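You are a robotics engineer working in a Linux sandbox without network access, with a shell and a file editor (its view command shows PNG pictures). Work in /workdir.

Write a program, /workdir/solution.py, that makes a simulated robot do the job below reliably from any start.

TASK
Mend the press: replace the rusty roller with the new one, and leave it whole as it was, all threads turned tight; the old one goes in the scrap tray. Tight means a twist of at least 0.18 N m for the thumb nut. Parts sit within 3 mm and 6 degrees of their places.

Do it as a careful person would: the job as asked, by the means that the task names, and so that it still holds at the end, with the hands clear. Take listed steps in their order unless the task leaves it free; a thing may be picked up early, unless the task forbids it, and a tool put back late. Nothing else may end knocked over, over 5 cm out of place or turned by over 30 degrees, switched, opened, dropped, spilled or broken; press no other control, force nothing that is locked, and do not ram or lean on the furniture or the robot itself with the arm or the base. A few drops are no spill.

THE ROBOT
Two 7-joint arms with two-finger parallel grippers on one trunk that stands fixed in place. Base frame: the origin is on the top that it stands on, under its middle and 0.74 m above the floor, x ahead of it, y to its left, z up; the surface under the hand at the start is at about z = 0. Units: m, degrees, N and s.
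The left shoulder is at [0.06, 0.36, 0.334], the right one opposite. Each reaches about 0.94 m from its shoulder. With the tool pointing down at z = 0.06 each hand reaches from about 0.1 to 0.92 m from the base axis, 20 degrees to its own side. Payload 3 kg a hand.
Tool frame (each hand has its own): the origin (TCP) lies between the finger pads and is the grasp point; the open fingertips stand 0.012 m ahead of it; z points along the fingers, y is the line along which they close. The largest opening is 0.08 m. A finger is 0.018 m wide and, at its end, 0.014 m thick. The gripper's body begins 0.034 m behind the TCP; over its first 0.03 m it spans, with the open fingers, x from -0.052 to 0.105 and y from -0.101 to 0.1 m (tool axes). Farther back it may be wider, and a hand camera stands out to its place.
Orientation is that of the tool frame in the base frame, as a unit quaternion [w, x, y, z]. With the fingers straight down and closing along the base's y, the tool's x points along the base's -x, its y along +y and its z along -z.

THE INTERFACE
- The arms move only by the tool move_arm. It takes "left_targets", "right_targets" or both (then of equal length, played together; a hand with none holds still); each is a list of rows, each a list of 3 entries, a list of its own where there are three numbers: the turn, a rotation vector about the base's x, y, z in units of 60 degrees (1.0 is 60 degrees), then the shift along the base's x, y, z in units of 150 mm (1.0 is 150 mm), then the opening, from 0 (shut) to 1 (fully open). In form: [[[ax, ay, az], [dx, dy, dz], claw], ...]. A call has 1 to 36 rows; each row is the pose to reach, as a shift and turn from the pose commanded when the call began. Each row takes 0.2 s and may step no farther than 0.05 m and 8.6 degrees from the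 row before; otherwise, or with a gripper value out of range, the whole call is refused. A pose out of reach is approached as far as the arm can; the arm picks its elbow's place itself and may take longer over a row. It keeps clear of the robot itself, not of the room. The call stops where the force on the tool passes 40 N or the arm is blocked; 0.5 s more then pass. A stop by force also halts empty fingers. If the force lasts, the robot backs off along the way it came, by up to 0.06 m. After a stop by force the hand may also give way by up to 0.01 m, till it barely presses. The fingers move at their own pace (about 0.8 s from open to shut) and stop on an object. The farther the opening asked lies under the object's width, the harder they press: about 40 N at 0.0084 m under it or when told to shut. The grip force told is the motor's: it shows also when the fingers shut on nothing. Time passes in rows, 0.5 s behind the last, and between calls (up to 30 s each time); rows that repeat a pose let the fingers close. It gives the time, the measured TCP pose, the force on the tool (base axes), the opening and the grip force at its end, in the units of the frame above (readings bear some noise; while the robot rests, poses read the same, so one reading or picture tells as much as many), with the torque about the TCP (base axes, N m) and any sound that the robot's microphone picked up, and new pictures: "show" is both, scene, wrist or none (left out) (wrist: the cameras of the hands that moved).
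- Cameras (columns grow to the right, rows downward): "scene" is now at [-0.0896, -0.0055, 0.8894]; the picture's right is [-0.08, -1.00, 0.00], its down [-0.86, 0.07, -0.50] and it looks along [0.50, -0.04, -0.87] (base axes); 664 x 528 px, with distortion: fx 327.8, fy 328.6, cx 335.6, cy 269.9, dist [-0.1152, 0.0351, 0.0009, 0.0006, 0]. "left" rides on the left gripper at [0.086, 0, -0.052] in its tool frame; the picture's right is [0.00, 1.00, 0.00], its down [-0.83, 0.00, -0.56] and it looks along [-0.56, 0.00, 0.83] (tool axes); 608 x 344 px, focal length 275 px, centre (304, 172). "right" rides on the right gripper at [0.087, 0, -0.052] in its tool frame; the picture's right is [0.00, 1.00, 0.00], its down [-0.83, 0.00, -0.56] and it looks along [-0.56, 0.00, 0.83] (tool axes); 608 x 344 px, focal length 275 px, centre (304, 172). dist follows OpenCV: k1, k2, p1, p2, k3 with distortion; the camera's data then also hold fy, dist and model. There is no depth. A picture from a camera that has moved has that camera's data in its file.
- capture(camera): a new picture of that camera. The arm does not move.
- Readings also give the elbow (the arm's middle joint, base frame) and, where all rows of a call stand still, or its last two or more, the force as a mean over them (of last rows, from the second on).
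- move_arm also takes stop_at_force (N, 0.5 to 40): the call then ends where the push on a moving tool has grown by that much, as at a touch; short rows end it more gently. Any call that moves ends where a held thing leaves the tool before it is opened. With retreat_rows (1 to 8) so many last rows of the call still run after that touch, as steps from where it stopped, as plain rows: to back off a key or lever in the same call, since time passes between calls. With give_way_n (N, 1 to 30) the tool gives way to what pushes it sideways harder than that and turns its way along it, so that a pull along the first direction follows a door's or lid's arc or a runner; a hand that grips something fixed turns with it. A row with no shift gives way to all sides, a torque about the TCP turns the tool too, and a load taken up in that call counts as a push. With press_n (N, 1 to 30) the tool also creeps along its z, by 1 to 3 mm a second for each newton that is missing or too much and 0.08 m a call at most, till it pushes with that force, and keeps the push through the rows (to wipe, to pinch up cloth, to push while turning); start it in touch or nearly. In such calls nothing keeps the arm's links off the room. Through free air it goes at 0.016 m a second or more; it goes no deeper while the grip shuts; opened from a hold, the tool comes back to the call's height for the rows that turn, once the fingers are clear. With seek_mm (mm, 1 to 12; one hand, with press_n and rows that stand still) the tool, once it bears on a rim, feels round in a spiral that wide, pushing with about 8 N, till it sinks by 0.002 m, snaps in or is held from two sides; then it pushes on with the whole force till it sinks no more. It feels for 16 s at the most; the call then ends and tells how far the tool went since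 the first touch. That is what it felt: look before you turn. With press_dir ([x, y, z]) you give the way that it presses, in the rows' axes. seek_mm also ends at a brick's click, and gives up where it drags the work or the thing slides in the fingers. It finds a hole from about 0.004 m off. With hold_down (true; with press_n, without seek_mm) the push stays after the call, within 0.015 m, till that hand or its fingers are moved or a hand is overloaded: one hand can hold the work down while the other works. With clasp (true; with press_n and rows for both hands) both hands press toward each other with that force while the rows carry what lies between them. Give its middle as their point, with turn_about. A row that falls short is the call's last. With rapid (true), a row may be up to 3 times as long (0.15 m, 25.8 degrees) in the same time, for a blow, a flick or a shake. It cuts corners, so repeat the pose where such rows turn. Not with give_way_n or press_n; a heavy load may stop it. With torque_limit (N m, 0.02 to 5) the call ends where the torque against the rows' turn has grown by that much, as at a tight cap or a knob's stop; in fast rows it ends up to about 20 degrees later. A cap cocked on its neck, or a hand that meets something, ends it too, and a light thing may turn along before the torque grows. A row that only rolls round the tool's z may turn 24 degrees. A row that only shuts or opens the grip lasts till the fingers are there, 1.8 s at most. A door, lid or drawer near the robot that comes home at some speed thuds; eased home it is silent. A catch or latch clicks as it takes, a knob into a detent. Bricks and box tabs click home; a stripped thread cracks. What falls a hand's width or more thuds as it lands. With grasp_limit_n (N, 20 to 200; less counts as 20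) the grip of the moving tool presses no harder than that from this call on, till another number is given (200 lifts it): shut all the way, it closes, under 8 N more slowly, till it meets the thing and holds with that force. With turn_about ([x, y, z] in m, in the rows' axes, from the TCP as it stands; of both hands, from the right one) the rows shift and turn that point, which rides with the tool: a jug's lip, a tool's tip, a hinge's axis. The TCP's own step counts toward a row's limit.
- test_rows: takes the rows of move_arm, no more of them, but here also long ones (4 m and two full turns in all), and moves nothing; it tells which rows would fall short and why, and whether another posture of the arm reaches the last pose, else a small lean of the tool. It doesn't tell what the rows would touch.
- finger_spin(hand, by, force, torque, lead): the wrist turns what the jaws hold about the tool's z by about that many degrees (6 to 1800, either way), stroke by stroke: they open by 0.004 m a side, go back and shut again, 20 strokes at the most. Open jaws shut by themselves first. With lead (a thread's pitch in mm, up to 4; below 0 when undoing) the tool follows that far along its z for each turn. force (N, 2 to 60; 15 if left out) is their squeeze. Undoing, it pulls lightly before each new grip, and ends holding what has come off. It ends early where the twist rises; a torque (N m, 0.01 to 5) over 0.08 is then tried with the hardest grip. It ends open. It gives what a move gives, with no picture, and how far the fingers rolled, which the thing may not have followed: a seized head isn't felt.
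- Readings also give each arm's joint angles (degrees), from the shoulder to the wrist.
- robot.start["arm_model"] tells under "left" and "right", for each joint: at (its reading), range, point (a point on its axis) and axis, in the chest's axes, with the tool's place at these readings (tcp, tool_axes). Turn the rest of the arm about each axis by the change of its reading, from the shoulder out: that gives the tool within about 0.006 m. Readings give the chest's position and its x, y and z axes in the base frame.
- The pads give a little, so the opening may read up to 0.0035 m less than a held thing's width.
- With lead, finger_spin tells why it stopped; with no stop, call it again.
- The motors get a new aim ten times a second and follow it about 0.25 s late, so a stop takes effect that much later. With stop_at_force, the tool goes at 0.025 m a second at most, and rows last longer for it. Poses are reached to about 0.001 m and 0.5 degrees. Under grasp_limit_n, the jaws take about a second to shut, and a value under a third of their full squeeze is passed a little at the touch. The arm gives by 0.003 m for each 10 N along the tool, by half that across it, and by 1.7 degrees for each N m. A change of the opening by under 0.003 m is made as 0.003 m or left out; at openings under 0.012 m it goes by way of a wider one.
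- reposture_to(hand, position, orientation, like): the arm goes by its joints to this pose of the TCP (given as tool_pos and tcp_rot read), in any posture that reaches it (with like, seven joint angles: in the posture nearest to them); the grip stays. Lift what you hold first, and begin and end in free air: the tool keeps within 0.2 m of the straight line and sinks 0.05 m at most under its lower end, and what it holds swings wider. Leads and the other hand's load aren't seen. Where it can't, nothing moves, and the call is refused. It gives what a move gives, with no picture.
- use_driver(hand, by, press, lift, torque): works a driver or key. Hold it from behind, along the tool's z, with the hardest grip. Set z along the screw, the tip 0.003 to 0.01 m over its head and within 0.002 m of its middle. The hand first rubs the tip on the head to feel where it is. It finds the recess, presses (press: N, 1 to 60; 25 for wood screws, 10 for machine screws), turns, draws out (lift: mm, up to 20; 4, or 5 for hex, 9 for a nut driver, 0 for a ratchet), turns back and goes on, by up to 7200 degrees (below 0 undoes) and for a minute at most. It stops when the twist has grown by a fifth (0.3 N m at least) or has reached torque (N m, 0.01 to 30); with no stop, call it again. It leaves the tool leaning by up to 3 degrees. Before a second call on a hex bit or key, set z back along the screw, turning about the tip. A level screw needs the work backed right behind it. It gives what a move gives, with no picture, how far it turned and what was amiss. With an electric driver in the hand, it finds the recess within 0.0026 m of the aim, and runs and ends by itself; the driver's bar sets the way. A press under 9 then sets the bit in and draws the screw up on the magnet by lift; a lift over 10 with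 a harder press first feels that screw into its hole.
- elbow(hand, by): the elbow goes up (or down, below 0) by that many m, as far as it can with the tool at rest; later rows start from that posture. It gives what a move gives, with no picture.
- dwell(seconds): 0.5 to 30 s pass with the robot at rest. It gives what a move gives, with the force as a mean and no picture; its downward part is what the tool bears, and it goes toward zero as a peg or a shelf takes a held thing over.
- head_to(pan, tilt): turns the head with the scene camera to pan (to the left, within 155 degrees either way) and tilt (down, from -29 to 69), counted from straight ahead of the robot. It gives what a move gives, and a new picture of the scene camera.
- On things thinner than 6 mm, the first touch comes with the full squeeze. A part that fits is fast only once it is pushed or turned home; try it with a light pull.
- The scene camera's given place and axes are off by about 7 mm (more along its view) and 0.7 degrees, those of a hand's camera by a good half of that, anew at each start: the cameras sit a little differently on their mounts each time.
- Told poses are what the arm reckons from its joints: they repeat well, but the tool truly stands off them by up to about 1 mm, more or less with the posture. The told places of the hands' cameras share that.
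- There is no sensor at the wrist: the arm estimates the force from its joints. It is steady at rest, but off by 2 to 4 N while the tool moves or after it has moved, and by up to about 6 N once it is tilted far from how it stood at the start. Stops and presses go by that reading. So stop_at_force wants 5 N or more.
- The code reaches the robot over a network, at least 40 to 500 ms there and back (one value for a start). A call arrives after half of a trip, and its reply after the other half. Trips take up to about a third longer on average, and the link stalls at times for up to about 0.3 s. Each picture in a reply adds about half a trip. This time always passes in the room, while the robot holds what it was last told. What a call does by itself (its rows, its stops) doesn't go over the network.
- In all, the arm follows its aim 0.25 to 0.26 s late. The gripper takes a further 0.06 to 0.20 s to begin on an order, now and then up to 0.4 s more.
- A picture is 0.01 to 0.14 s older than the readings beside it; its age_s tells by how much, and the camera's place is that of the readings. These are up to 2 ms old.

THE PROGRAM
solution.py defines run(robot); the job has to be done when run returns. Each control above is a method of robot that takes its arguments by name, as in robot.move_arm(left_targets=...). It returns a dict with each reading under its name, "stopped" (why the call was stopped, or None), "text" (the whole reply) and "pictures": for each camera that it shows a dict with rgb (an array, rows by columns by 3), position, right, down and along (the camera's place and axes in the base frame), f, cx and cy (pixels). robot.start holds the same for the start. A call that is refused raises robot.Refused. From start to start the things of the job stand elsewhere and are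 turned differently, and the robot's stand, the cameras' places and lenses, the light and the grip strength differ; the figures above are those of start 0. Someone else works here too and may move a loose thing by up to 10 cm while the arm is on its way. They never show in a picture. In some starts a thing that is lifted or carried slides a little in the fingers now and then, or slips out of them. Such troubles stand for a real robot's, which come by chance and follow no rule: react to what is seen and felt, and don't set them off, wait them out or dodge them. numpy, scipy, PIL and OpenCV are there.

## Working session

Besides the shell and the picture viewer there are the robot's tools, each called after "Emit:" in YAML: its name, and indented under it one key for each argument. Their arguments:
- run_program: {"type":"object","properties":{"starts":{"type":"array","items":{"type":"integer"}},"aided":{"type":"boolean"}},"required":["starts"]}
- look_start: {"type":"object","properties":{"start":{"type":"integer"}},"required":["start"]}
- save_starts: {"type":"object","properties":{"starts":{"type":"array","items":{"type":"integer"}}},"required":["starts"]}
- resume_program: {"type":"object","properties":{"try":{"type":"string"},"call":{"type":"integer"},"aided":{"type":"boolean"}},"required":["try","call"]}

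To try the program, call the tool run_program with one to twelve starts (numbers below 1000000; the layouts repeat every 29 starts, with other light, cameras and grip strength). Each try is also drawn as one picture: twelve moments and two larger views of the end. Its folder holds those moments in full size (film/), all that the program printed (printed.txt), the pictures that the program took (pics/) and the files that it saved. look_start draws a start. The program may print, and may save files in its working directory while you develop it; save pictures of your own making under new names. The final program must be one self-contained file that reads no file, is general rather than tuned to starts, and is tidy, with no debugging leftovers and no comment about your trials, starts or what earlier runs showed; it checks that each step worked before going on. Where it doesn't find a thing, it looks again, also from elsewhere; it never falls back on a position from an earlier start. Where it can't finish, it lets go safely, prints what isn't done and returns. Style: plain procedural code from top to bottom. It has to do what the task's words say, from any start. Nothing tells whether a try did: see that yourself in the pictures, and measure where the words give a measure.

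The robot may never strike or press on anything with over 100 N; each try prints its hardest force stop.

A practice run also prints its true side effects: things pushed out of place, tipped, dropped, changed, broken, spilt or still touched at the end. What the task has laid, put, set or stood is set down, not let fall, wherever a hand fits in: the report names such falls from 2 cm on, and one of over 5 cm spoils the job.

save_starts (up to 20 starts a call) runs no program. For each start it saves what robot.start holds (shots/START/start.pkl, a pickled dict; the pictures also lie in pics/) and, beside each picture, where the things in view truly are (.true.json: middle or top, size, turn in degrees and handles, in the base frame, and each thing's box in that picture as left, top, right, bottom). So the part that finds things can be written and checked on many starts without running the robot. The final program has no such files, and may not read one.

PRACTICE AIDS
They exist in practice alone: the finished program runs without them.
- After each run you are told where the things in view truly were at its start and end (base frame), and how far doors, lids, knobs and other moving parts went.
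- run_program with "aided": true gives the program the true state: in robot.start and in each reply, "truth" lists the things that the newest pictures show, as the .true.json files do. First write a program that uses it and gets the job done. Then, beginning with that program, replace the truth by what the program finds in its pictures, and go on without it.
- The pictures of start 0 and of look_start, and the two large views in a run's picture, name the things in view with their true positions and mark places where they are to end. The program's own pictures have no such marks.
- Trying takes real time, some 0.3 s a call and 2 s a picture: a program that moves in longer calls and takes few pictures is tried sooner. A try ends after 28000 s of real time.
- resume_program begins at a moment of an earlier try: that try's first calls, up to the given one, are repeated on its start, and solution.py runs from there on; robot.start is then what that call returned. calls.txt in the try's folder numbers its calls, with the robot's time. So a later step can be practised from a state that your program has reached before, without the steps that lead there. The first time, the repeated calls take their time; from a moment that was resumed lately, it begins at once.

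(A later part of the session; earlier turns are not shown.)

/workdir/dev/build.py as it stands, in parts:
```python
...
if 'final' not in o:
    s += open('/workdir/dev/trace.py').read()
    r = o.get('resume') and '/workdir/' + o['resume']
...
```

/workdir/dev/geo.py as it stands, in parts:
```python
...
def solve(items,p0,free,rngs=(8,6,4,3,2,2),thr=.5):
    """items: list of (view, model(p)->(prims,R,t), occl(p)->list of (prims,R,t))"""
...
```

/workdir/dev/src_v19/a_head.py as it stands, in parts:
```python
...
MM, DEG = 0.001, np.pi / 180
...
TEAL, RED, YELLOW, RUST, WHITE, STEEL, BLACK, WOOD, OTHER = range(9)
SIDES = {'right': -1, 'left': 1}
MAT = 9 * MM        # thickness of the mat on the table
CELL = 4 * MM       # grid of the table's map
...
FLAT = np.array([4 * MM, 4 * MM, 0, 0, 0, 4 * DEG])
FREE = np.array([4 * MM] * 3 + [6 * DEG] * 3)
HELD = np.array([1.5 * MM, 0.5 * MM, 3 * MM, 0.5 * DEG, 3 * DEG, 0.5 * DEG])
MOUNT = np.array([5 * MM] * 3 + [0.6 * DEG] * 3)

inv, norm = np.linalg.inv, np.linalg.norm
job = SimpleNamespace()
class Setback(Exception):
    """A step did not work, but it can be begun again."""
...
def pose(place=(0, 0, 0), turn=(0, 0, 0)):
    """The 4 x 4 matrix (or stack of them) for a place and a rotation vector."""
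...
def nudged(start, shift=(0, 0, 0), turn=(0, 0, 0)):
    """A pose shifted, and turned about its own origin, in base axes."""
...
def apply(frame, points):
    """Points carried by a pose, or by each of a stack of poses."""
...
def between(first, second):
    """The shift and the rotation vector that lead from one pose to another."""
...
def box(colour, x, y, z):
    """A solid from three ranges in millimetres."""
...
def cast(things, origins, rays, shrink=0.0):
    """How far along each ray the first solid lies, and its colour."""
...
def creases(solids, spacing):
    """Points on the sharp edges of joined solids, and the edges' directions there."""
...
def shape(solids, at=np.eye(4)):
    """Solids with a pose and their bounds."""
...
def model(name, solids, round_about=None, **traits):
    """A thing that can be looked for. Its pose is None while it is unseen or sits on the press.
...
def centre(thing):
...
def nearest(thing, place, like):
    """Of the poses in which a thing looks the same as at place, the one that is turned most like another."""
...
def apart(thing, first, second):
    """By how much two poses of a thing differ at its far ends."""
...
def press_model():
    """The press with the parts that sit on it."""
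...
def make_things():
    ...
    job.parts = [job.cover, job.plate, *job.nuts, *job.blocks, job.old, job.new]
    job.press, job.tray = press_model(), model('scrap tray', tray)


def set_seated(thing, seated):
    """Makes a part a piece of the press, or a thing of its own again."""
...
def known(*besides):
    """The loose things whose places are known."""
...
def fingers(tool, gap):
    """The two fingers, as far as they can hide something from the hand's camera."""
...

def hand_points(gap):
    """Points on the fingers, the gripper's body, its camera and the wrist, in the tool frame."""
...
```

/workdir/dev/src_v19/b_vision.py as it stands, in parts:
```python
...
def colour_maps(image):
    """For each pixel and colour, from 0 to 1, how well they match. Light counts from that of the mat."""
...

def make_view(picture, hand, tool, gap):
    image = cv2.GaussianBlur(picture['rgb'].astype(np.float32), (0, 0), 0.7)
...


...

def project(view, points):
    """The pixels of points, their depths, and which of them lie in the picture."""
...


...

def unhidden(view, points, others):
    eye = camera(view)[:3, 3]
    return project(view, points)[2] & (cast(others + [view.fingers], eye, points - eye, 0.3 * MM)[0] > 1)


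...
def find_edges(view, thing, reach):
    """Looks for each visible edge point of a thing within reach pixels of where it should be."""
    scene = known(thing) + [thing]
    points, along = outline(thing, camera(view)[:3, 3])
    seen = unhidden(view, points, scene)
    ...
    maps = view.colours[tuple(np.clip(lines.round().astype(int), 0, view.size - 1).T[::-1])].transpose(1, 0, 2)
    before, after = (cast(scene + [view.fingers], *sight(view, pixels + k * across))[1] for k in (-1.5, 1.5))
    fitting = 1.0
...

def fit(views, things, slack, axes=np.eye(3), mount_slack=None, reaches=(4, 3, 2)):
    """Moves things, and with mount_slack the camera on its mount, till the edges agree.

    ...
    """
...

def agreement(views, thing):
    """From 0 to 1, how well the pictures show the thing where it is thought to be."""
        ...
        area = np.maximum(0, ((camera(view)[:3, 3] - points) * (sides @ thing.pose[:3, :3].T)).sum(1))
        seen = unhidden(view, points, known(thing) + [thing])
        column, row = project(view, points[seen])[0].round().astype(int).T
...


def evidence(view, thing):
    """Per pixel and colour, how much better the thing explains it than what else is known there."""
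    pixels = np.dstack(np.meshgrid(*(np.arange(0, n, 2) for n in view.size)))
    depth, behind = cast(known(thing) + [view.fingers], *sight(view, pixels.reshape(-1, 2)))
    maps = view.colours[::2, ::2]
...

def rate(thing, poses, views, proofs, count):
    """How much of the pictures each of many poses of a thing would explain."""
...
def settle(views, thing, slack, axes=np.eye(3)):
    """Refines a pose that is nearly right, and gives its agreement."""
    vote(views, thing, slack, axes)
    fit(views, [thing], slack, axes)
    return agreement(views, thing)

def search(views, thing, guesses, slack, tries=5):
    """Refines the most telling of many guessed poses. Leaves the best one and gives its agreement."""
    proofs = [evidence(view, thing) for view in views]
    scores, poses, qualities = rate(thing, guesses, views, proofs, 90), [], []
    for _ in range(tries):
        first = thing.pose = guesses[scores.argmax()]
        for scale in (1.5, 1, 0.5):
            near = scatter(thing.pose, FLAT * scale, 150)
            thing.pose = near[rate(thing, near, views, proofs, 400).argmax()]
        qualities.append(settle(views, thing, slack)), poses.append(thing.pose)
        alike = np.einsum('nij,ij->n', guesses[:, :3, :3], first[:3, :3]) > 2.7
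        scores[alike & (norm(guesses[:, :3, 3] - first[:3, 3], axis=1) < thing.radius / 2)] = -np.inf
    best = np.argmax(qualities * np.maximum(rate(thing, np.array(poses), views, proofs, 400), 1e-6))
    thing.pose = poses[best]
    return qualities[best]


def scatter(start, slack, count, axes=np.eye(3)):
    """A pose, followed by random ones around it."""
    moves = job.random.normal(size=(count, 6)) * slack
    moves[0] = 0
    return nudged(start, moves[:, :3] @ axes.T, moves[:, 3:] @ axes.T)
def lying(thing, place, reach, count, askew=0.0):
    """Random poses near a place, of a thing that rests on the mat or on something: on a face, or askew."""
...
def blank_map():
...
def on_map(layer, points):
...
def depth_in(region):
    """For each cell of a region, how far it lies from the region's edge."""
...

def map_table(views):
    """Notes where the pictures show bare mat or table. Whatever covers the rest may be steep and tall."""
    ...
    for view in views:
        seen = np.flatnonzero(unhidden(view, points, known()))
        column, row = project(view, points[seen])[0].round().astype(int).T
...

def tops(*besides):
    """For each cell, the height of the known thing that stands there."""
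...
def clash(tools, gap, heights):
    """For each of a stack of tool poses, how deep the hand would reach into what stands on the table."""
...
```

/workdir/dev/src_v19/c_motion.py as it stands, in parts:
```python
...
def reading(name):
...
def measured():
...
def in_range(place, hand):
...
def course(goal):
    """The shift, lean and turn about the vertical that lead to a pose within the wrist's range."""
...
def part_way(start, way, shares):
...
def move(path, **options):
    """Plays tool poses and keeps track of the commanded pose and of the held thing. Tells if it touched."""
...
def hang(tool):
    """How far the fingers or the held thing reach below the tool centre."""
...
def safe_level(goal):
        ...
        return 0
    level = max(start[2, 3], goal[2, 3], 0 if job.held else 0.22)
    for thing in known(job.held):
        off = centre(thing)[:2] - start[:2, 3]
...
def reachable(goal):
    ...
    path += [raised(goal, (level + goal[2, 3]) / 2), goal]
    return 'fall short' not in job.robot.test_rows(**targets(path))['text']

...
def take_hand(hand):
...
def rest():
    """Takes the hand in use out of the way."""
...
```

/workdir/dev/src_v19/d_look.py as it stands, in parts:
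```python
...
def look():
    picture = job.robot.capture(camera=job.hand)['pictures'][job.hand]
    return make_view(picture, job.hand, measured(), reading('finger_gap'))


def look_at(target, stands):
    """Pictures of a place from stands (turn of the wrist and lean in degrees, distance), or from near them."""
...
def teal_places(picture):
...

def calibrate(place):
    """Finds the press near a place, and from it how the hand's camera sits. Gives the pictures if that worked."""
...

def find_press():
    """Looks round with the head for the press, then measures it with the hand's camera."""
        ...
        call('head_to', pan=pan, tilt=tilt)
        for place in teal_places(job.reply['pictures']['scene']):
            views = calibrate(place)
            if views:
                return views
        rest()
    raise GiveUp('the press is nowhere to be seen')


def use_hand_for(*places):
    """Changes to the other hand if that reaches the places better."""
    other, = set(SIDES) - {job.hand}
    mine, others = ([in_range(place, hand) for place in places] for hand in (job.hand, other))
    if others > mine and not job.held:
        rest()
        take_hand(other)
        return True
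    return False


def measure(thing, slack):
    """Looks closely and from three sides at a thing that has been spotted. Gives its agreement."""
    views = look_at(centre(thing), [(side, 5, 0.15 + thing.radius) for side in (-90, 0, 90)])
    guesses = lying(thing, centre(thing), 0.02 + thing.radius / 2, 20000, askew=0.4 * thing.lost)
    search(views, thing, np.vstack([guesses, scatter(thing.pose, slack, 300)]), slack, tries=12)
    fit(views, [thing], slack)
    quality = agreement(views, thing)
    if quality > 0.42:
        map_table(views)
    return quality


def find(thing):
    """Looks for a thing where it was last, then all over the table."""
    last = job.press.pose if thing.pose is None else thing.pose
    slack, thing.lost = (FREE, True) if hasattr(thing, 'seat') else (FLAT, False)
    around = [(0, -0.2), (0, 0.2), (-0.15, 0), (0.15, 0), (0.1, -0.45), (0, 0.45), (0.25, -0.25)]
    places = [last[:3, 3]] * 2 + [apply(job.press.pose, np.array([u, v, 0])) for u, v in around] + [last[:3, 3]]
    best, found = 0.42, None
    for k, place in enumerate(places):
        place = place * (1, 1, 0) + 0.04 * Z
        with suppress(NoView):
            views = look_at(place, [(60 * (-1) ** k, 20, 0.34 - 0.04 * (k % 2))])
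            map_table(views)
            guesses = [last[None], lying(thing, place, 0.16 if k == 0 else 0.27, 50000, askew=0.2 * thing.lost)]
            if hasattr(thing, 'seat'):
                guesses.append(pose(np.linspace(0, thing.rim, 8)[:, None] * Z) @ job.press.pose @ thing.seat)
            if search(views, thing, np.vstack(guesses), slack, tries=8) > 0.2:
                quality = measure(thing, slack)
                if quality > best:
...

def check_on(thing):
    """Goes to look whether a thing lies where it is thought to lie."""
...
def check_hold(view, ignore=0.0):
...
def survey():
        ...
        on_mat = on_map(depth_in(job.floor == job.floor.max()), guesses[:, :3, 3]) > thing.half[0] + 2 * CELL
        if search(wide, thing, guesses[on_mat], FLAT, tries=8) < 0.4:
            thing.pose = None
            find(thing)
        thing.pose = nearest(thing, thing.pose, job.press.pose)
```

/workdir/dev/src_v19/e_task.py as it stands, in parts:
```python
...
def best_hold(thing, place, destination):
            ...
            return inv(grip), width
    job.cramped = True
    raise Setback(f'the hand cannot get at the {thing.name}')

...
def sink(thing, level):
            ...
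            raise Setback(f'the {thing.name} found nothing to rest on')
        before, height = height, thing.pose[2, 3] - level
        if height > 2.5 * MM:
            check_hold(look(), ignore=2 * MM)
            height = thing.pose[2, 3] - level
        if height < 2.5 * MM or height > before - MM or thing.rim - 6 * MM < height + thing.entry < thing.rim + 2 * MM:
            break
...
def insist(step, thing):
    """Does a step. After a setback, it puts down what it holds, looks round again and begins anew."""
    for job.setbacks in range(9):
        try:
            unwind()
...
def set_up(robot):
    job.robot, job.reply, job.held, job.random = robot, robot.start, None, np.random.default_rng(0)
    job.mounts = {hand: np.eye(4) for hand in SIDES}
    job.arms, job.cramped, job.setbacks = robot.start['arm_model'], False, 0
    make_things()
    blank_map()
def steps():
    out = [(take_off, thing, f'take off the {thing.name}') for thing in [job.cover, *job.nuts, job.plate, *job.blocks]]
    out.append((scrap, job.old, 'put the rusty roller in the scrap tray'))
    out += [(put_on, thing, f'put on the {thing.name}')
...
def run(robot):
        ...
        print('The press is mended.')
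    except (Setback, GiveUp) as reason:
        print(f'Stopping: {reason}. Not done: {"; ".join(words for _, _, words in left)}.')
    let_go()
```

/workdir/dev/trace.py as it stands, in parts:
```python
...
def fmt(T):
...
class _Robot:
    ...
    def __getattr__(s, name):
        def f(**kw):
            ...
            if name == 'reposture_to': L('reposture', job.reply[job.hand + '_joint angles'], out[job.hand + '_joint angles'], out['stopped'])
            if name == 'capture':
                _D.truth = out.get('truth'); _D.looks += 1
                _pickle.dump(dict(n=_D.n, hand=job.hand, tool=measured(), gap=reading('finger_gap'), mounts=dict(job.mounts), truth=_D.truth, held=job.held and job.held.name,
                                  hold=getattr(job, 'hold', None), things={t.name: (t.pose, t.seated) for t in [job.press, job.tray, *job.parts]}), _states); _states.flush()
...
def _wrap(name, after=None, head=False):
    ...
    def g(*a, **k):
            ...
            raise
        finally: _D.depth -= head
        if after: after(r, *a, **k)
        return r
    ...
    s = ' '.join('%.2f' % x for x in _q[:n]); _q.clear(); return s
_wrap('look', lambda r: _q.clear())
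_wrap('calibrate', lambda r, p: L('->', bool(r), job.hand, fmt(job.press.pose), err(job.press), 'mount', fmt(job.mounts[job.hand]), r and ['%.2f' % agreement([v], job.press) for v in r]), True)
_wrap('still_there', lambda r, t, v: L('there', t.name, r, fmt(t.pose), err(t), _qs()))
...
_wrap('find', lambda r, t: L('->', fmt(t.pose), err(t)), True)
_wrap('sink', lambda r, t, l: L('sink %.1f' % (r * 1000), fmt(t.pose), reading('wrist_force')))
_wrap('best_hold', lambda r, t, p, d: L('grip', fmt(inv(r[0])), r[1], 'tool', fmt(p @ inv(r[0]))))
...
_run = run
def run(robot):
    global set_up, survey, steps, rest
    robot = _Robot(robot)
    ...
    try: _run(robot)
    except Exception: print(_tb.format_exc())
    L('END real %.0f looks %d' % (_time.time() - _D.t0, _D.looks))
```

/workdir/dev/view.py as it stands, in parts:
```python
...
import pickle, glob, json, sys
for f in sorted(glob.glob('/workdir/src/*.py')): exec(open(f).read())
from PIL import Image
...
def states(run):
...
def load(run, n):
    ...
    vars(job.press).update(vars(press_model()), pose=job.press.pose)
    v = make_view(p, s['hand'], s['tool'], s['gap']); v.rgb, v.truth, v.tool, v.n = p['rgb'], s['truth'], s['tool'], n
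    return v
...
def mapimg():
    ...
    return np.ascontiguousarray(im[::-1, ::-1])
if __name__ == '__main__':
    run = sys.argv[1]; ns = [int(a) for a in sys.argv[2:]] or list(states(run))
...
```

```bash
cd /workdir && cat > dev/edit1.py <<'EOF'
import re
def sub(f, old, new, n=1):
    p='/workdir/src/'+f; s=open(p).read()
    assert s.count(old)==n, (f, s.count(old), old)
    open(p,'w').write(s.replace(old,new))
A,B,C,D,E='a_head.py','b_vision.py','c_motion.py','d_look.py','e_task.py'
if __name__=='__main__':
  sub(A,"MOUNT = np.array([5 * MM] * 3 + [0.6 * DEG] * 3)\n","SHIFTED = np.array([5 * MM] * 3 + [0] * 3)\n")
  sub(A,"""    job.press, job.tray = press_model(), model('scrap tray', tray)
""","""    job.press, job.tray = press_model(), model('scrap tray', tray)
    straight = (abs(job.tray.creases[0][:, :2]) < job.tray.half[:2] - 9 * MM).any(1)
    job.tray.creases = [column[straight] for column in job.tray.creases]
""")
  sub(A,'''def hand_points(gap):''','''def pads_model():
    """The rubber pads on the wide open fingers, with their sharp outer edges."""
    pads = model('pads', [box(BLACK, x, (42 * s, y * s), (-5.3, 9.9))
                          for x, y in (((-8.75, 8.75), 48.75), ((7, 8.75), 49.65)) for s in (-1, 1)])
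    points, along = creases(pads.solids, 0.7 * MM)
    outer = abs(points[:, 1]) > 43 * MM
    pads.creases = points[outer], along[outer]
    return pads


def hand_points(gap):''')
  s=open('/workdir/src/'+B).read()
  a,b=s.index('def make_view'),s.index('def project')
  s=s[:a]+'''def make_view(picture, tool, near):
    """A picture of the hand's camera, with the tool's pose and the shapes that ride with the hand."""
    image = cv2.GaussianBlur(picture['rgb'].astype(np.float32), (0, 0), 0.7)
    return SimpleNamespace(picture=picture, image=image, colours=colour_maps(image), tool=tool, near=near,
                           hand=job.hand, f=picture['f'], centre=np.array([picture['cx'], picture['cy']]) - 0.5,
                           size=np.array(image.shape[1::-1]))


def camera(view):
    return view.tool @ job.mounts[view.hand]


def others_in(view, thing=None):
    """All that is known to be in a picture besides a thing."""
    return known(thing, job.held) + [other for other in view.near if not thing or other.solids is not thing.solids]


'''+s[b:]
  open('/workdir/src/'+B,'w').write(s)
  sub(B,'''def unhidden(view, points, others):
    eye = camera(view)[:3, 3]
    return project(view, points)[2] & (cast(others + [view.fingers], eye, points - eye, 0.3 * MM)[0] > 1)''',
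  '''def unhidden(view, points, scene):
    eye = camera(view)[:3, 3]
    return project(view, points)[2] & (cast(scene, eye, points - eye, 0.3 * MM)[0] > 1)''')
  sub(B,"    scene = known(thing) + [thing]\n","    scene = others_in(view, thing) + [thing]\n")
  sub(B,"cast(scene + [view.fingers], *sight","cast(scene, *sight")
  sub(B,"unhidden(view, points, known(thing) + [thing])","unhidden(view, points, others_in(view, thing) + [thing])")
  sub(B,"cast(known(thing) + [view.fingers], *sight","cast(others_in(view, thing), *sight")
  sub(B,"unhidden(view, points, known())","unhidden(view, points, others_in(view))")
  s=open('/workdir/src/'+B).read()
  a,b=s.index('def fit('),s.index('def agreement')
  s=s[:a]+'''def fit(views, thing, slack, axes=np.eye(3), mount_slack=0.0, reaches=(4, 3, 2)):
    """Moves a thing, and with mount_slack turns the camera about the tool centre, till the edges agree.

    slack tells by how much each of three shifts and three turns, in the given axes, may be off.
    """
    slack, total = np.r_[slack, [mount_slack] * 3], np.zeros(9)
    for reach in reaches:
        rows, offsets, weights = [np.zeros((0, 9))], [[]], [[]]
        for view in views:
            eye, edges = camera(view), find_edges(view, thing, reach)
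            if edges is not None:
                local = apply(inv(eye), edges.points)
                pull = np.c_[edges.across, -(edges.across * local[:, :2]).sum(1) / local[:, 2]] * view.f / local[:, 2:]
                push = pull @ eye[:3, :3].T
                rows.append(slack * np.c_[push @ axes, np.cross(edges.points - thing.pose[:3, 3], push) @ axes,
                                          np.cross(view.tool[:3, 3] - edges.points, push) @ view.tool[:3, :3]])
                offsets.append(edges.offset), weights.append(edges.weight)
        rows, offsets, weights = np.vstack(rows), np.concatenate(offsets), np.concatenate(weights)
        step = np.zeros(9)
        for width in np.geomspace(reach, reach / 4, 8):
            weighted = rows.T * weights / (1 + ((offsets - rows @ step) / width) ** 2)
            step = np.linalg.solve(weighted @ rows + np.eye(9), weighted @ offsets - total)
        total += step
        shift, turn, swivel = (step * slack).reshape(3, 3)
        thing.pose = nudged(thing.pose, axes @ shift, axes @ turn)
        job.mounts[job.hand] = pose(turn=swivel) @ job.mounts[job.hand]


'''+s[b:]
  a,b=s.index('def search('),s.index('def scatter')
  s=s[:a]+'''def search(views, thing, guesses, slack, tries=5):
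    """Refines a thing's pose and the most telling of many guessed ones. Leaves the best and gives its agreement."""
    proofs = [evidence(view, thing) for view in views]
    scores, found = rate(thing, guesses, views, proofs, 90), []
    if thing.pose is not None:
        found.append((settle(views, thing, slack), 1.15, thing.pose))
    for _ in range(tries):
        first = thing.pose = guesses[scores.argmax()]
        for scale in (1.5, 1, 0.5):
            near = scatter(thing.pose, FLAT * scale, 150)
            thing.pose = near[rate(thing, near, views, proofs, 400).argmax()]
        found.append((settle(views, thing, slack), 1, thing.pose))
        alike = np.einsum('nij,ij->n', guesses[:, :3, :3], first[:3, :3]) > 2.7
        scores[alike & (norm(guesses[:, :3, 3] - first[:3, 3], axis=1) < thing.radius / 2)] = -np.inf
    qualities, favour, poses = map(np.array, zip(*found))
    best = np.argmax(qualities * favour * np.maximum(rate(thing, poses, views, proofs, 400), 1e-6))
    thing.pose = poses[best]
    return qualities[best]


'''+s[b:]
  a,b=s.index('def map_table('),s.index('def tops')
  s=s[:a]+'''def round_press(region):
    """The piece of a region that hangs together with the press's place."""
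    _, labels = cv2.connectedComponents(np.uint8(region))
    return labels == on_map(labels, centre(job.press))


def map_table(views):
    """Notes where the pictures show bare mat or table.

    Whatever covers the rest may be steep and tall, and beyond the table's far edge there may be a wall.
    """
    ground = job.press.pose[2, 3]
    points = job.cells.reshape(-1, 3) + ground * Z
    for view in views:
        seen = np.flatnonzero(unhidden(view, points, others_in(view)))
        column, row = project(view, points[seen])[0].round().astype(int).T
        job.bare.flat[seen] = view.colours[row, column, BLACK] > 0.7
        job.open.flat[seen] |= view.colours[row, column, WOOD] > 0.6
    taken = tops(job.held) > -np.inf
    if not job.mat.any():
        patch = cv2.findNonZero(np.uint8(round_press(depth_in(job.bare | taken) > 2 * CELL)))
        corners = np.int32(cv2.boxPoints(cv2.minAreaRect(patch)).round())
        job.mat = depth_in(cv2.fillConvexPoly(np.ones(taken.shape, np.uint8), corners, 0)) <= 2 * CELL
        job.floor = np.where(job.mat, ground, ground - MAT)
    job.bare &= job.mat
    table = round_press(depth_in(~(job.mat | job.open | taken)) <= CELL)
    job.open &= table
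    job.clutter = job.floor + np.minimum(2 * depth_in(~table), 0.26)
    job.clutter[job.cells[..., 0] > np.percentile(job.cells[table][:, 0], 99) - 0.01] = 2


'''+s[b:]
  open('/workdir/src/'+B,'w').write(s)
  sub(B,"fit(views, [thing], slack, axes)","fit(views, thing, slack, axes)")
  # motion
  sub(C,"""    level = max(start[2, 3], goal[2, 3], 0 if job.held else 0.22)
""","""    path = np.array(part_way(start, course(goal), np.linspace(0, 1, 9)))
    level = max(start[2, 3], goal[2, 3], 0 if job.held else 0.22,
                max(path[:, 2, 3] + clash(path, job.opening, job.clutter)) + hang(goal))
""")
  sub(C,"""    return 'fall short' not in job.robot""","""    return level < 0.7 and 'fall short' not in job.robot""")
  # looking
  sub(D,"""    picture = job.robot.capture(camera=job.hand)['pictures'][job.hand]
    return make_view(picture, job.hand, measured(), reading('finger_gap'))
""","""    move([job.tool], show='wrist')
    held = [shape(job.held.solids, job.held.pose)] if job.held else []
    return make_view(job.reply['pictures'][job.hand], measured(), [fingers(measured(), reading('finger_gap')), *held])
""")
  s=open('/workdir/src/'+D).read()
  a,b=s.index('def calibrate('),s.index('def find_press')
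  s=s[:a]+'''def place_camera(views):
    """Measures the camera's place on the hand by the finger pads, which stay sharp where pictures are blended."""
    blend = {**views[0].picture, 'rgb': np.mean([view.picture['rgb'] for view in views], 0)}
    view, pads = make_view(blend, views[0].tool, []), pads_model()
    pads.pose = view.tool
    quality = max(settle([view], pads, SHIFTED * scale) for scale in (1, 0.3))
    job.mounts[job.hand] = inv(pads.pose) @ camera(view)
    return quality


def calibrate(place):
    """Finds the press near a place, and how the hand's camera sits. Gives the pictures if that worked."""
    press, former, mount = job.press, job.press.pose, job.mounts[job.hand]
    views = look_at(place * (1, 1, 0) + (press.middle[2] + 0.06) * Z,
                    [(-90, 0, 0.2), (0, -20, 0.22), (0, 30, 0.26), (90, 0, 0.2)])
    press.pose = None
    if len(views) > 2 and place_camera(views) > 0.4:
        search(views, press, lying(press, place, 0.07, 15000), FLAT)
        for reaches in ((10, 7, 5), (4, 3, 2, 2)):
            fit(views, press, FLAT + (0, 0, MM, 0, 0, 0), mount_slack=0.6 * DEG, reaches=reaches)
        if min(agreement([view], press) for view in views) > 0.4:
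            return views
    press.pose, job.mounts[job.hand] = former, mount
    return None


'''+s[b:]
  a,b=s.index('def use_hand_for('),s.index('def check_on')
  s=s[:a]+'''def use_hand_for(*places):
    """Changes to the hand that reaches the places best, or else to the favoured one. Tells if it changed."""
    hand = max(SIDES, key=lambda hand: ([in_range(place, hand) for place in places], hand == job.favoured))
    if hand == job.hand:
        return False
    rest()
    take_hand(hand)
    return True


def measure(thing, slack):
    """Looks closely and from three sides at a thing that has been spotted. Gives its agreement."""
    views = look_at(centre(thing), [(side, 5, 0.15 + thing.radius) for side in (-90, 0, 90)])
    guesses = lying(thing, centre(thing), 0.02 + thing.radius / 2, 20000, askew=0.4 * thing.lost)
    search(views, thing, np.vstack([guesses, scatter(thing.pose, slack, 300)]), slack, tries=12)
    fit(views, thing, slack)
    quality = agreement(views, thing)
    if quality > 0.42:
        map_table(views)
    return quality


def find(thing):
    """Looks for a thing where it was last, then all over the table."""
    last = job.press.pose if thing.pose is None else thing.pose
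    slack, thing.lost = (FREE, True) if hasattr(thing, 'seat') else (FLAT, False)
    around = [(0, -0.2), (0, 0.2), (-0.15, 0), (0.15, 0), (0.1, -0.45), (0, 0.45), (0.25, -0.25)]
    places = [last[:3, 3]] * 2 + [apply(job.press.pose, np.array([u, v, 0])) for u, v in around] + [last[:3, 3]]
    best, found, before = 0.42, None, thing.pose
    for k, place in enumerate(places, job.setbacks):
        place = place * (1, 1, 0) + 0.04 * Z
        try:
            views = look_at(place, [((60, -60, 0)[k % 3], 20, 0.34 - 0.04 * (k % 2))])
            map_table(views)
            guesses = [lying(thing, place, reach, 30000, askew=0.2 * thing.lost) for reach in (0.1, 0.27)]
            if hasattr(thing, 'seat'):
                guesses.append(pose(np.linspace(0, thing.rim, 8)[:, None] * Z) @ job.press.pose @ thing.seat)
            if search(views, thing, np.vstack(guesses), slack, tries=8) > 0.2:
                quality = measure(thing, slack)
                if quality > best:
                    best, found = quality, thing.pose
        except NoView:
            pass
        finally:
            thing.pose = before
        if best > 0.55:
            break
    if found is None:
        raise Setback(f'the {thing.name} is nowhere to be seen')
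    thing.pose, thing.lost = nearest(thing, found, last), False


def still_there(thing, view):
    """Brings a resting thing's pose up to date, and tells whether it lay where it was thought to lie."""
    before = thing.pose
    quality = search([view], thing, scatter(before, np.array([0.05, 0.05, 0, 0, 0, 15 * DEG]), 5000), FLAT, tries=3)
    if quality > 0.4 and apart(thing, before, thing.pose) < 8 * MM:
        thing.pose = nearest(thing, thing.pose, before)
        return True
    thing.pose = before
    find(thing)
    return False


'''+s[b:]
  open('/workdir/src/'+D,'w').write(s)
  # task
  sub(E,"""    job.cramped = True
    raise Setback(f'the hand cannot get at""","""    job.cramped, job.favoured = True, 'left' if job.hand == 'right' else 'right'
    raise Setback(f'the hand cannot get at""")
  sub(E,"""        before, height = height, thing.pose[2, 3] - level
        if height > 2.5 * MM:
            check_hold(look(), ignore=2 * MM)
            height = thing.pose[2, 3] - level
""","""        check_hold(look(), ignore=2 * MM)
        before, height = height, thing.pose[2, 3] - level
""")
  sub(E,"""    for job.setbacks in range(9):
""","""    job.favoured = 'right'
    for job.setbacks in range(9):
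""")
  sub(E,"""    job.mounts = {hand: np.eye(4) for hand in SIDES}
    job.arms, job.cramped, job.setbacks = robot.start['arm_model'], False, 0
""","""    job.arms, job.cramped, job.setbacks, job.mounts = robot.start['arm_model'], False, 0, {}
    for job.hand in SIDES:
        picture = robot.start['pictures'][job.hand]
        told = pose(picture['position'])
        told[:3, :3] = np.array([picture['right'], picture['down'], picture['along']]).T
        job.mounts[job.hand] = inv(measured()) @ told
""")
EOF
python3 dev/edit1.py && python3 - <<'EOF'
import re
p='/workdir/dev/trace.py'; s=open(p).read()
s=s.replace("""            if name == 'capture':
                _D.truth = out.get('truth'); _D.looks += 1
                _pickle.dump(dict(n=_D.n, hand=job.hand,""","""            if kw.get('show') and 'pictures' in out:
                _D.truth = out.get('truth'); _D.looks += 1; job.reply = out
                _pickle.dump(dict(v2=1, n=_D.n, hand=job.hand,""")
s=s.replace("""'mount', fmt(job.mounts[job.hand]),""","""'mount', fmt(job.mounts[job.hand]), _P,""").replace("_q = []\n","_q = []; _P = None\n")
s=s.replace("_wrap('look',","_wrap('place_camera', lambda r, v: L('pads %.2f' % r))\n_wrap('look',").replace(" _P,","").replace("; _P = None","")
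s=s.replace("    except Exception: print(_tb.format_exc())","    except Exception: print(_tb.format_exc())")
s=s.replace("_wrap('sink',","_wrap('check_grip'); _wrap('miss'); _wrap('insert'); _wrap('take'); _wrap('put_on'); _wrap('move')\n_wrap('sink',")
open(p,'w').write(s)
p='/workdir/dev/view.py'; s=open(p).read()
s=s.replace("""    v = make_view(p, s['hand'], s['tool'], s['gap']); v.rgb""","""    if 'v2' not in s:
        told = pose(p['position']); told[:3, :3] = np.array([p['right'], p['down'], p['along']]).T
        job.mounts = {h: inv(s['tool']) @ told @ m for h, m in s['mounts'].items()}; p['told'] = told
    v = make_view(p, s['tool'], [fingers(s['tool'], s['gap'])] + ([shape(job.held.solids, job.held.pose)] if job.held else [])); v.rgb""")
open(p,'w').write(s)
EOF
cd dev; cat > t_cal.py <<'EOF'
from view import *
import view, os, time
np.set_printoptions(precision=2,suppress=True,linewidth=170)
out=[]
for run in sorted(os.path.basename(p) for p in glob.glob('/workdir/runs/019*')):
    S=states(run); ns=list(S)
    for hand in ('left','right'):
        mine=[n for n in ns if S[n]['hand']==hand]
        views=[load(run,n) for n in mine[:4]]; make_things(); blank_map()
        tr=np.array([x for v in views for x in v.truth if x['name']=='die press frame'][0]['centre'])
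        job.mounts={hand:inv(views[0].tool)@views[0].picture['told']}; m0=job.mounts[hand]
        view.look_at=lambda *a: views; t0=time.time(); qs=[]
        pc=view.place_camera; view.place_camera=lambda v:(qs.append(pc(v)),qs[-1])[1]
        r=calibrate(tr+(.02,-.015,0)); view.place_camera=pc
        e=(apply(job.press.pose,.072*Z)-tr)*1e3 if r else np.zeros(3)
        print(run,hand,bool(r),'%.2f'%qs[0],e,(job.mounts[hand]-m0)[:3,3]*1e3,between(m0,job.mounts[hand])[1]/DEG,r and np.array([agreement([v],job.press) for v in views]),'%.0fs'%(time.time()-t0)); out.append(e)
print(np.mean(out,0),np.std(out,0))
EOF
python3 t_cal.py
```

```text
019_start24 left True 0.83 [0.   0.35 0.02] [-4.84 -4.38  1.67] [ 0.12 -0.23 -0.38] [0.82 0.89 0.93 0.81] 5s
019_start24 right True 0.86 [-0.12  0.05  0.05] [-0.88  2.57  2.76] [-0.01  0.06 -0.2 ] [0.72 0.82 0.96 0.77] 6s
019_start26 left True 0.95 [-0.38 -0.71  0.59] [ 2.6   2.21 -3.23] [0.2  0.03 0.25] [0.83 0.87 0.98 0.79] 5s
019_start26 right True 0.83 [-0.01 -0.25 -0.05] [-4.25  0.63  7.67] [-0.25 -0.32  0.34] [0.78 0.83 0.96 0.83] 5s
019_start28 left True 0.93 [0.01 0.03 0.12] [ 5.65 -3.52 -4.29] [-0.04 -0.14  0.11] [0.78 0.89 0.92 0.79] 6s
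019_start28 right True 0.96 [-0.11  0.05 -0.08] [-4.02 -0.18  8.04] [ 0.14 -0.39  0.08] [0.79 0.87 0.98 0.8 ] 5s
019_start29 left True 0.91 [ 0.84 -0.55  0.82] [-3.16  1.34 -1.95] [ 0.31  0.21 -0.29] [0.8  0.86 0.98 0.79] 6s
019_start29 right True 0.95 [ 0.29 -0.09  0.41] [-2.56 -2.24  7.  ] [ 0.22 -0.3  -0.05] [0.76 0.83 0.97 0.84] 5s
019_start30 left True 0.95 [ 0.72 -0.25  0.76] [-4.59 -1.65  9.98] [ 0.16 -0.07 -0.12] [0.8  0.85 0.98 0.78] 6s
019_start30 right True 0.85 [-0.49  0.69 -0.04] [ 7.03 -1.1  -5.9 ] [-0.11 -0.23  0.42] [0.76 0.81 0.95 0.75] 5s
019_start31 left True 0.90 [0.22 0.53 0.13] [-0.74  0.01 -0.06] [-0.06  0.02 -0.24] [0.86 0.89 0.97 0.81] 5s
019_start31 right True 0.89 [ 0.06 -0.1   0.17] [ 2.71  2.47 -3.21] [-0.07  0.01  0.08] [0.76 0.84 0.92 0.85] 5s
019_start32 left True 0.83 [-0.02  0.16  0.1 ] [1.67 2.39 2.15] [ 0.44 -0.03  0.32] [0.82 0.89 0.97 0.8 ] 6s
019_start32 right True 0.74 [0.66 0.99 0.44] [0.54 7.3  6.79] [-0.46  0.19  0.31] [0.76 0.83 0.96 0.8 ] 5s
019_start33 left True 0.91 [-0.03  0.19  0.21] [-0.15  1.82 -9.08] [-0.09 -0.08 -0.01] [0.77 0.87 0.97 0.77] 5s
019_start33 right True 0.97 [-0.34  0.14  0.2 ] [-0.89 -3.05  4.82] [-0.13 -0.06  0.11] [0.76 0.85 0.96 0.86] 5s
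019_start34 left True 0.91 [ 0.37  0.28 -0.58] [ 5.13 -5.13 -6.29] [-0.12 -0.34 -0.08] [0.83 0.89 0.94 0.76] 5s
019_start34 right True 0.69 [ 0.08 -0.2  -0.03] [ 2.46 -1.85  5.93] [-0.12 -0.11  0.78] [0.73 0.85 0.95 0.82] 5s
019_start35 left True 0.84 [ 0.09 -0.06  0.14] [ 5.89  1.51 -2.64] [ 0.39 -0.28 -0.74] [0.75 0.81 0.97 0.79] 5s
019_start35 right True 0.95 [ 0.36 -0.43 -0.05] [-3.67  2.32  2.51] [ 0.15  0.06 -0.03] [0.76 0.87 0.97 0.79] 5s
019_start36 left True 0.85 [-0.5  -0.24 -0.19] [ 4.25  0.99 -3.44] [ 0.04 -0.26  0.01] [0.8  0.9  0.97 0.75] 5s
019_start36 right True 0.87 [-0.25 -0.09 -0.14] [-2.93  1.02  1.74] [-0.18 -0.17 -0.1 ] [0.68 0.88 0.95 0.81] 5s
019_start37 left True 0.91 [-0.04  0.15  0.1 ] [-1.29 -1.61  0.48] [-0.11 -0.06  0.22] [0.77 0.89 0.99 0.77] 5s
019_start37 right True 0.87 [-0.5   0.14 -0.3 ] [ 0.14 -1.82  2.99] [ 0.21 -0.05  0.3 ] [0.75 0.83 0.95 0.81] 5s
[0.04 0.03 0.12] [0.36 0.37 0.31]
```

```bash
cd /workdir/dev; cat > t_cal2.py <<'EOF'
from view import *
np.set_printoptions(precision=1,suppress=True,linewidth=170)
for s in range(20):
    st=pickle.load(open('/workdir/shots/%d/start.pkl'%s,'rb'))
    set_up(SimpleNamespace(start=st)); line=''
    for job.hand in SIDES:
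        m0=job.mounts[job.hand]; res=[]
        for k in range(3):
            job.mounts[job.hand]=m0; v=make_view(st['pictures'][job.hand],measured(),[]); q=place_camera([v]); res.append((job.mounts[job.hand]-m0)[:3,3]*1e3)
        line+='  %.2f %s %.2f'%(q,res[-1],np.ptp(res,axis=0).max())
    print(s,line)
EOF
python3 t_cal2.py; cat > t_map2.py <<'EOF'
from view import *
import view
ims=[]
for run in ('019_start34','019_start30','019_start26','019_start28'):
    S=states(run); ns=[n for n in S if S[n]['hand']=='right'][:6]; ck=pickle.load(open('/workdir/runs/%s/ck00.pkl'%run,'rb'))[2]
    views=[load(run,n) for n in ns]; blank_map(); job.press.pose=ck['press'].pose; m=load(run,[n for n in S if n>ns[-1]][0]); job.tray.pose=job.new.pose=None
    map_table(views); ims.append(mapimg())
sheet(ims)
EOF
python3 t_map2.py
```

```text
0   0.85 [-0.1 -3.2 -7.4] 0.00  0.89 [ 4.   2.2 -1.6] 0.00
1   0.93 [-2.2  3.5  1.3] 0.01  0.92 [-1.9 -1.8  4.9] 0.00
2   0.96 [-4.4 -1.3  2.1] 0.00  0.81 [-1.6 -2.4  5.5] 0.00
3   0.95 [-7.5  5.   5.5] 0.00  0.92 [-5.2 -1.3 -1. ] 0.00
4   0.86 [-0.2  2.5  2.7] 0.00  0.95 [ 2.8  4.5 -2. ] 0.00
5   0.83 [-6.4  0.6  3.3] 0.01  0.76 [ 4.1 -2.9 -6.1] 0.01
6   0.94 [-2.4 -4.3  2.3] 0.00  0.17 [-4.5 -0.4 -5. ] 0.01
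7   0.96 [-3.7 -1.3  2.8] 0.00  0.77 [-5.7  2.3 -1.1] 0.01
8   0.95 [-1.4  3.7  8.3] 0.00  0.84 [-3.9  2.6  1.1] 0.00
9   0.93 [-2.8 -0.6  0. ] 0.00  0.61 [ 3.2  5.  -4.5] 0.00
10   0.97 [0.4 1.6 3.4] 0.01  0.90 [-6.   1.3 -3.8] 0.01
11   0.84 [ 1.8 -1.2 -2.7] 0.02  0.73 [-2.2  2.   1.3] 0.00
12   0.96 [-4.4  2.7  5.9] 0.00  0.71 [-1.3  0.8  4.9] 0.00
13   0.78 [ 3.8  3.5 -6.7] 0.01  0.95 [-3.2 -1.7  1.4] 0.00
14   0.90 [-0.3  0.6  0.7] 0.00  0.91 [ 1.1 -2.5 -7.1] 0.00
15   0.88 [  7.7  -1.8 -12.3] 16.94  0.53 [ 0.8  3.4 -4.4] 0.01
16   0.86 [ 0.7  4.3 -3. ] 0.00  0.92 [-2.6  0.3  1.3] 0.00
17   0.73 [ 0.7  3.5 -3.8] 0.01  0.89 [ 8.5  2.2 -7.2] 0.00
18   0.93 [ 6.  -3.6 -7.8] 0.01  0.75 [-1.8 -2.5  3.6] 0.01
19   0.71 [-0.6 -3.3  5.6] 0.01  0.85 [ 0.5 -3.3  1.7] 0.00
```

View /workdir/v/m.png

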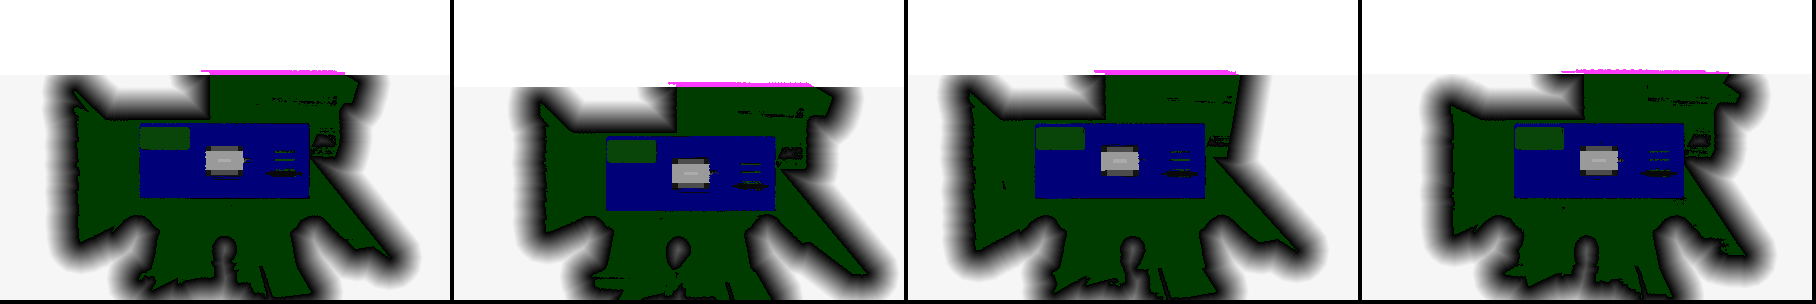

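```bash
cd /workdir/dev; python3 - <<'EOF'
from edit1 import *
sub(D,'''    pads.pose = view.tool
    quality = max(settle([view], pads, SHIFTED * scale) for scale in (1, 0.3))
    job.mounts[job.hand] = inv(pads.pose) @ camera(view)
    return quality
''','''    found = []
    for pads.pose in scatter(view.tool, SHIFTED, 8):
        found.append((settle([view], pads, SHIFTED), pads.pose))
    pads.pose = max(found, key=lambda option: option[0])[1]
    fit([view], pads, SHIFTED)
    job.mounts[job.hand] = inv(pads.pose) @ camera(view)
''')
sub(D,'''    if len(views) > 2 and place_camera(views) > 0.4:
''','''    if len(views) > 2:
        place_camera(views)
''')
EOF
sed -i "s/_wrap('place_camera', lambda r, v: L('pads %.2f' % r))/_wrap('place_camera', lambda r, v: L('pads', _qs(8)))/" trace.py
cat > t_cal2.py <<'EOF'
from view import *
import view
np.set_printoptions(precision=1,suppress=True,linewidth=170)
ims=[]; qs=[]; _s=view.settle; view.settle=lambda *a:(qs.append(_s(*a)),qs[-1])[1]
for s in range(20):
    st=pickle.load(open('/workdir/shots/%d/start.pkl'%s,'rb'))
    set_up(SimpleNamespace(start=st)); line=''
    for job.hand in SIDES:
        m0=job.mounts[job.hand]; res=[]; qs.clear()
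        for k in range(3):
            job.mounts[job.hand]=m0; v=make_view(st['pictures'][job.hand],measured(),[]); q=place_camera([v]); res.append((job.mounts[job.hand]-m0)[:3,3]*1e3)
        line+='  %.2f %2d %s %.2f'%(max(qs),sum(np.array(qs)>.8*max(qs)),res[-1],np.ptp(res,axis=0).max())
        if max(qs)<.62 or s==15:
            p=pads_model(); p.pose=v.tool; v.rgb=v.picture['rgb']; v.n=s; ims+=[draw(v,[p])[200:],np.repeat((v.colours[200:,:,BLACK,None]*255).astype(np.uint8),3,2)]
    print(s,line)
sheet(ims,width=1300)
EOF
python3 t_cal2.py
```

```text
0   0.85 18 [-0.1 -3.2 -7.4] 0.00  0.89 22 [ 4.   2.2 -1.6] 0.00
1   0.94 18 [-2.2  3.5  1.3] 0.02  0.92 19 [-1.9 -1.8  4.9] 0.00
2   0.97 18 [-4.4 -1.3  2.1] 0.00  0.81 15 [-1.6 -2.4  5.5] 0.00
3   0.95 12 [-7.5  5.   5.5] 0.00  0.92 22 [-5.2 -1.3 -1. ] 0.00
4   0.87 21 [-0.2  2.5  2.7] 0.00  0.96 21 [ 2.8  4.5 -2. ] 0.00
5   0.83 14 [-6.4  0.6  3.4] 0.05  0.77 17 [ 4.1 -2.9 -6.1] 0.01
6   0.94 19 [-2.4 -4.3  2.3] 0.00  0.59  1 [-5.7 -0.4  8.3] 8.55
7   0.96 20 [-3.7 -1.3  2.8] 0.00  0.78 14 [-5.7  2.3 -1. ] 0.04
8   0.95 12 [-1.4  3.8  8.3] 0.00  0.84 15 [-3.9  2.6  1.1] 0.00
9   0.93 18 [-2.8 -0.6  0. ] 0.00  0.61 16 [ 3.2  5.  -4.5] 0.00
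10   0.97 21 [0.5 1.6 3.4] 0.00  0.90 18 [-6.   1.3 -3.8] 0.00
11   0.84 21 [ 1.8 -1.2 -2.7] 0.01  0.73 18 [-2.2  2.   1.3] 0.00
12   0.96 14 [-4.5  2.7  5.9] 0.00  0.71 15 [-1.3  0.8  4.9] 0.00
13   0.78 17 [ 3.8  3.5 -6.7] 0.01  0.95 22 [-3.2 -1.7  1.4] 0.00
14   0.90 20 [-0.3  0.6  0.7] 0.00  0.91 15 [ 1.1 -2.5 -7.1] 0.00
15   0.90 11 [  7.7  -1.8 -12.3] 0.01  0.54 19 [ 0.8  3.4 -4.4] 0.01
16   0.86 16 [ 0.7  4.3 -3. ] 0.00  0.92 24 [-2.6  0.3  1.3] 0.00
17   0.77 15 [ 0.7  3.5 -3.8] 0.01  0.89 17 [ 8.5  2.2 -7.2] 0.00
18   0.93 17 [ 6.  -3.6 -7.8] 0.00  0.77 17 [-1.8 -2.5  3.6] 0.02
19   0.72 16 [-0.6 -3.3  5.6] 0.00  0.85 19 [ 0.5 -3.3  1.7] 0.00
```

View /workdir/v/m.png

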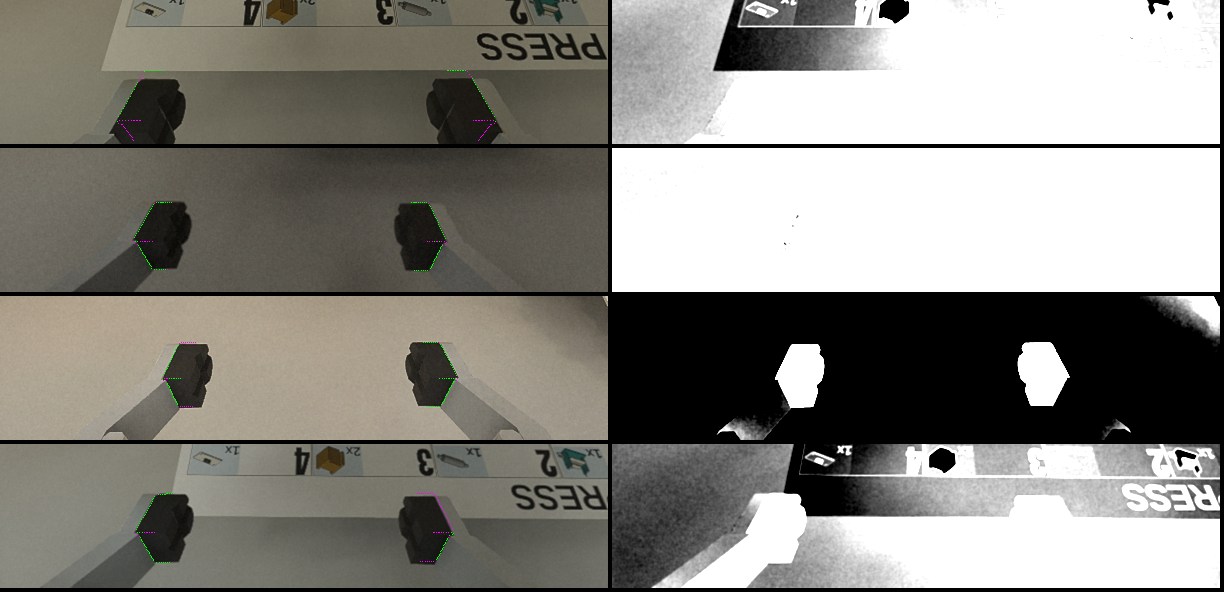

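```bash
cd /workdir/dev; python3 - <<'EOF'
from edit1 import *
sub(D,"scatter(view.tool, SHIFTED, 8)","scatter(view.tool, SHIFTED, 12)")
sub(D,'''        for place in teal_places(job.reply['pictures']['scene']):
            views = calibrate(place)
            if views:
                return views
        rest()
''','''        for place in teal_places(job.reply['pictures']['scene']):
            with suppress(Setback):
                return calibrate(place)
        rest()
''')
sub(D,'''    """Finds the press near a place, and how the hand's camera sits. Gives the pictures if that worked."""''','''    """Finds the press near a place, and how the hand's camera sits. Gives the pictures."""''')
sub(D,'''    press.pose, job.mounts[job.hand] = former, mount
    return None
''','''    press.pose, job.mounts[job.hand] = former, mount
    raise Setback('this is not the press')
''')
sub(D,'''        if search(wide, thing, guesses[on_mat], FLAT, tries=8) < 0.4:
            thing.pose = None
            find(thing)
        thing.pose = nearest(thing, thing.pose, job.press.pose)
''','''        seen = search(wide, thing, guesses[on_mat], FLAT, tries=8) > 0.4
        thing.pose = nearest(thing, thing.pose, job.press.pose) if seen else None


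def locate(thing):
    if thing.pose is None:
        find(thing)
''')
sub(E,'''    out = [(take_off, thing, f'take off the {thing.name}') for thing in [job.cover, *job.nuts, job.plate, *job.blocks]]
''','''    out = [(locate, thing, f'find the {thing.name}') for thing in [job.tray, job.new]]
    out += [(take_off, thing, f'take off the {thing.name}') for thing in [job.cover, *job.nuts, job.plate, *job.blocks]]
''')
sub(E,"    except (Setback, GiveUp) as reason:\n","    except Exception as reason:\n")
p='/workdir/dev/trace.py'; s=open(p).read()
s=s.replace("""            raise
        finally: _D.depth -= head""","""            raise
        except Exception as e:
            if not hasattr(e, 'told'): print(_tb.format_exc()); e.told = 1
            raise
        finally: _D.depth -= head""")
s=s.replace("def run(robot):\n    global","_wrap('insist'); _wrap('let_go')\ndef run(robot):\n    global")
open(p,'w').write(s)
EOF
cd ..; python3 dev/build.py
```

```text
1508 lines
```

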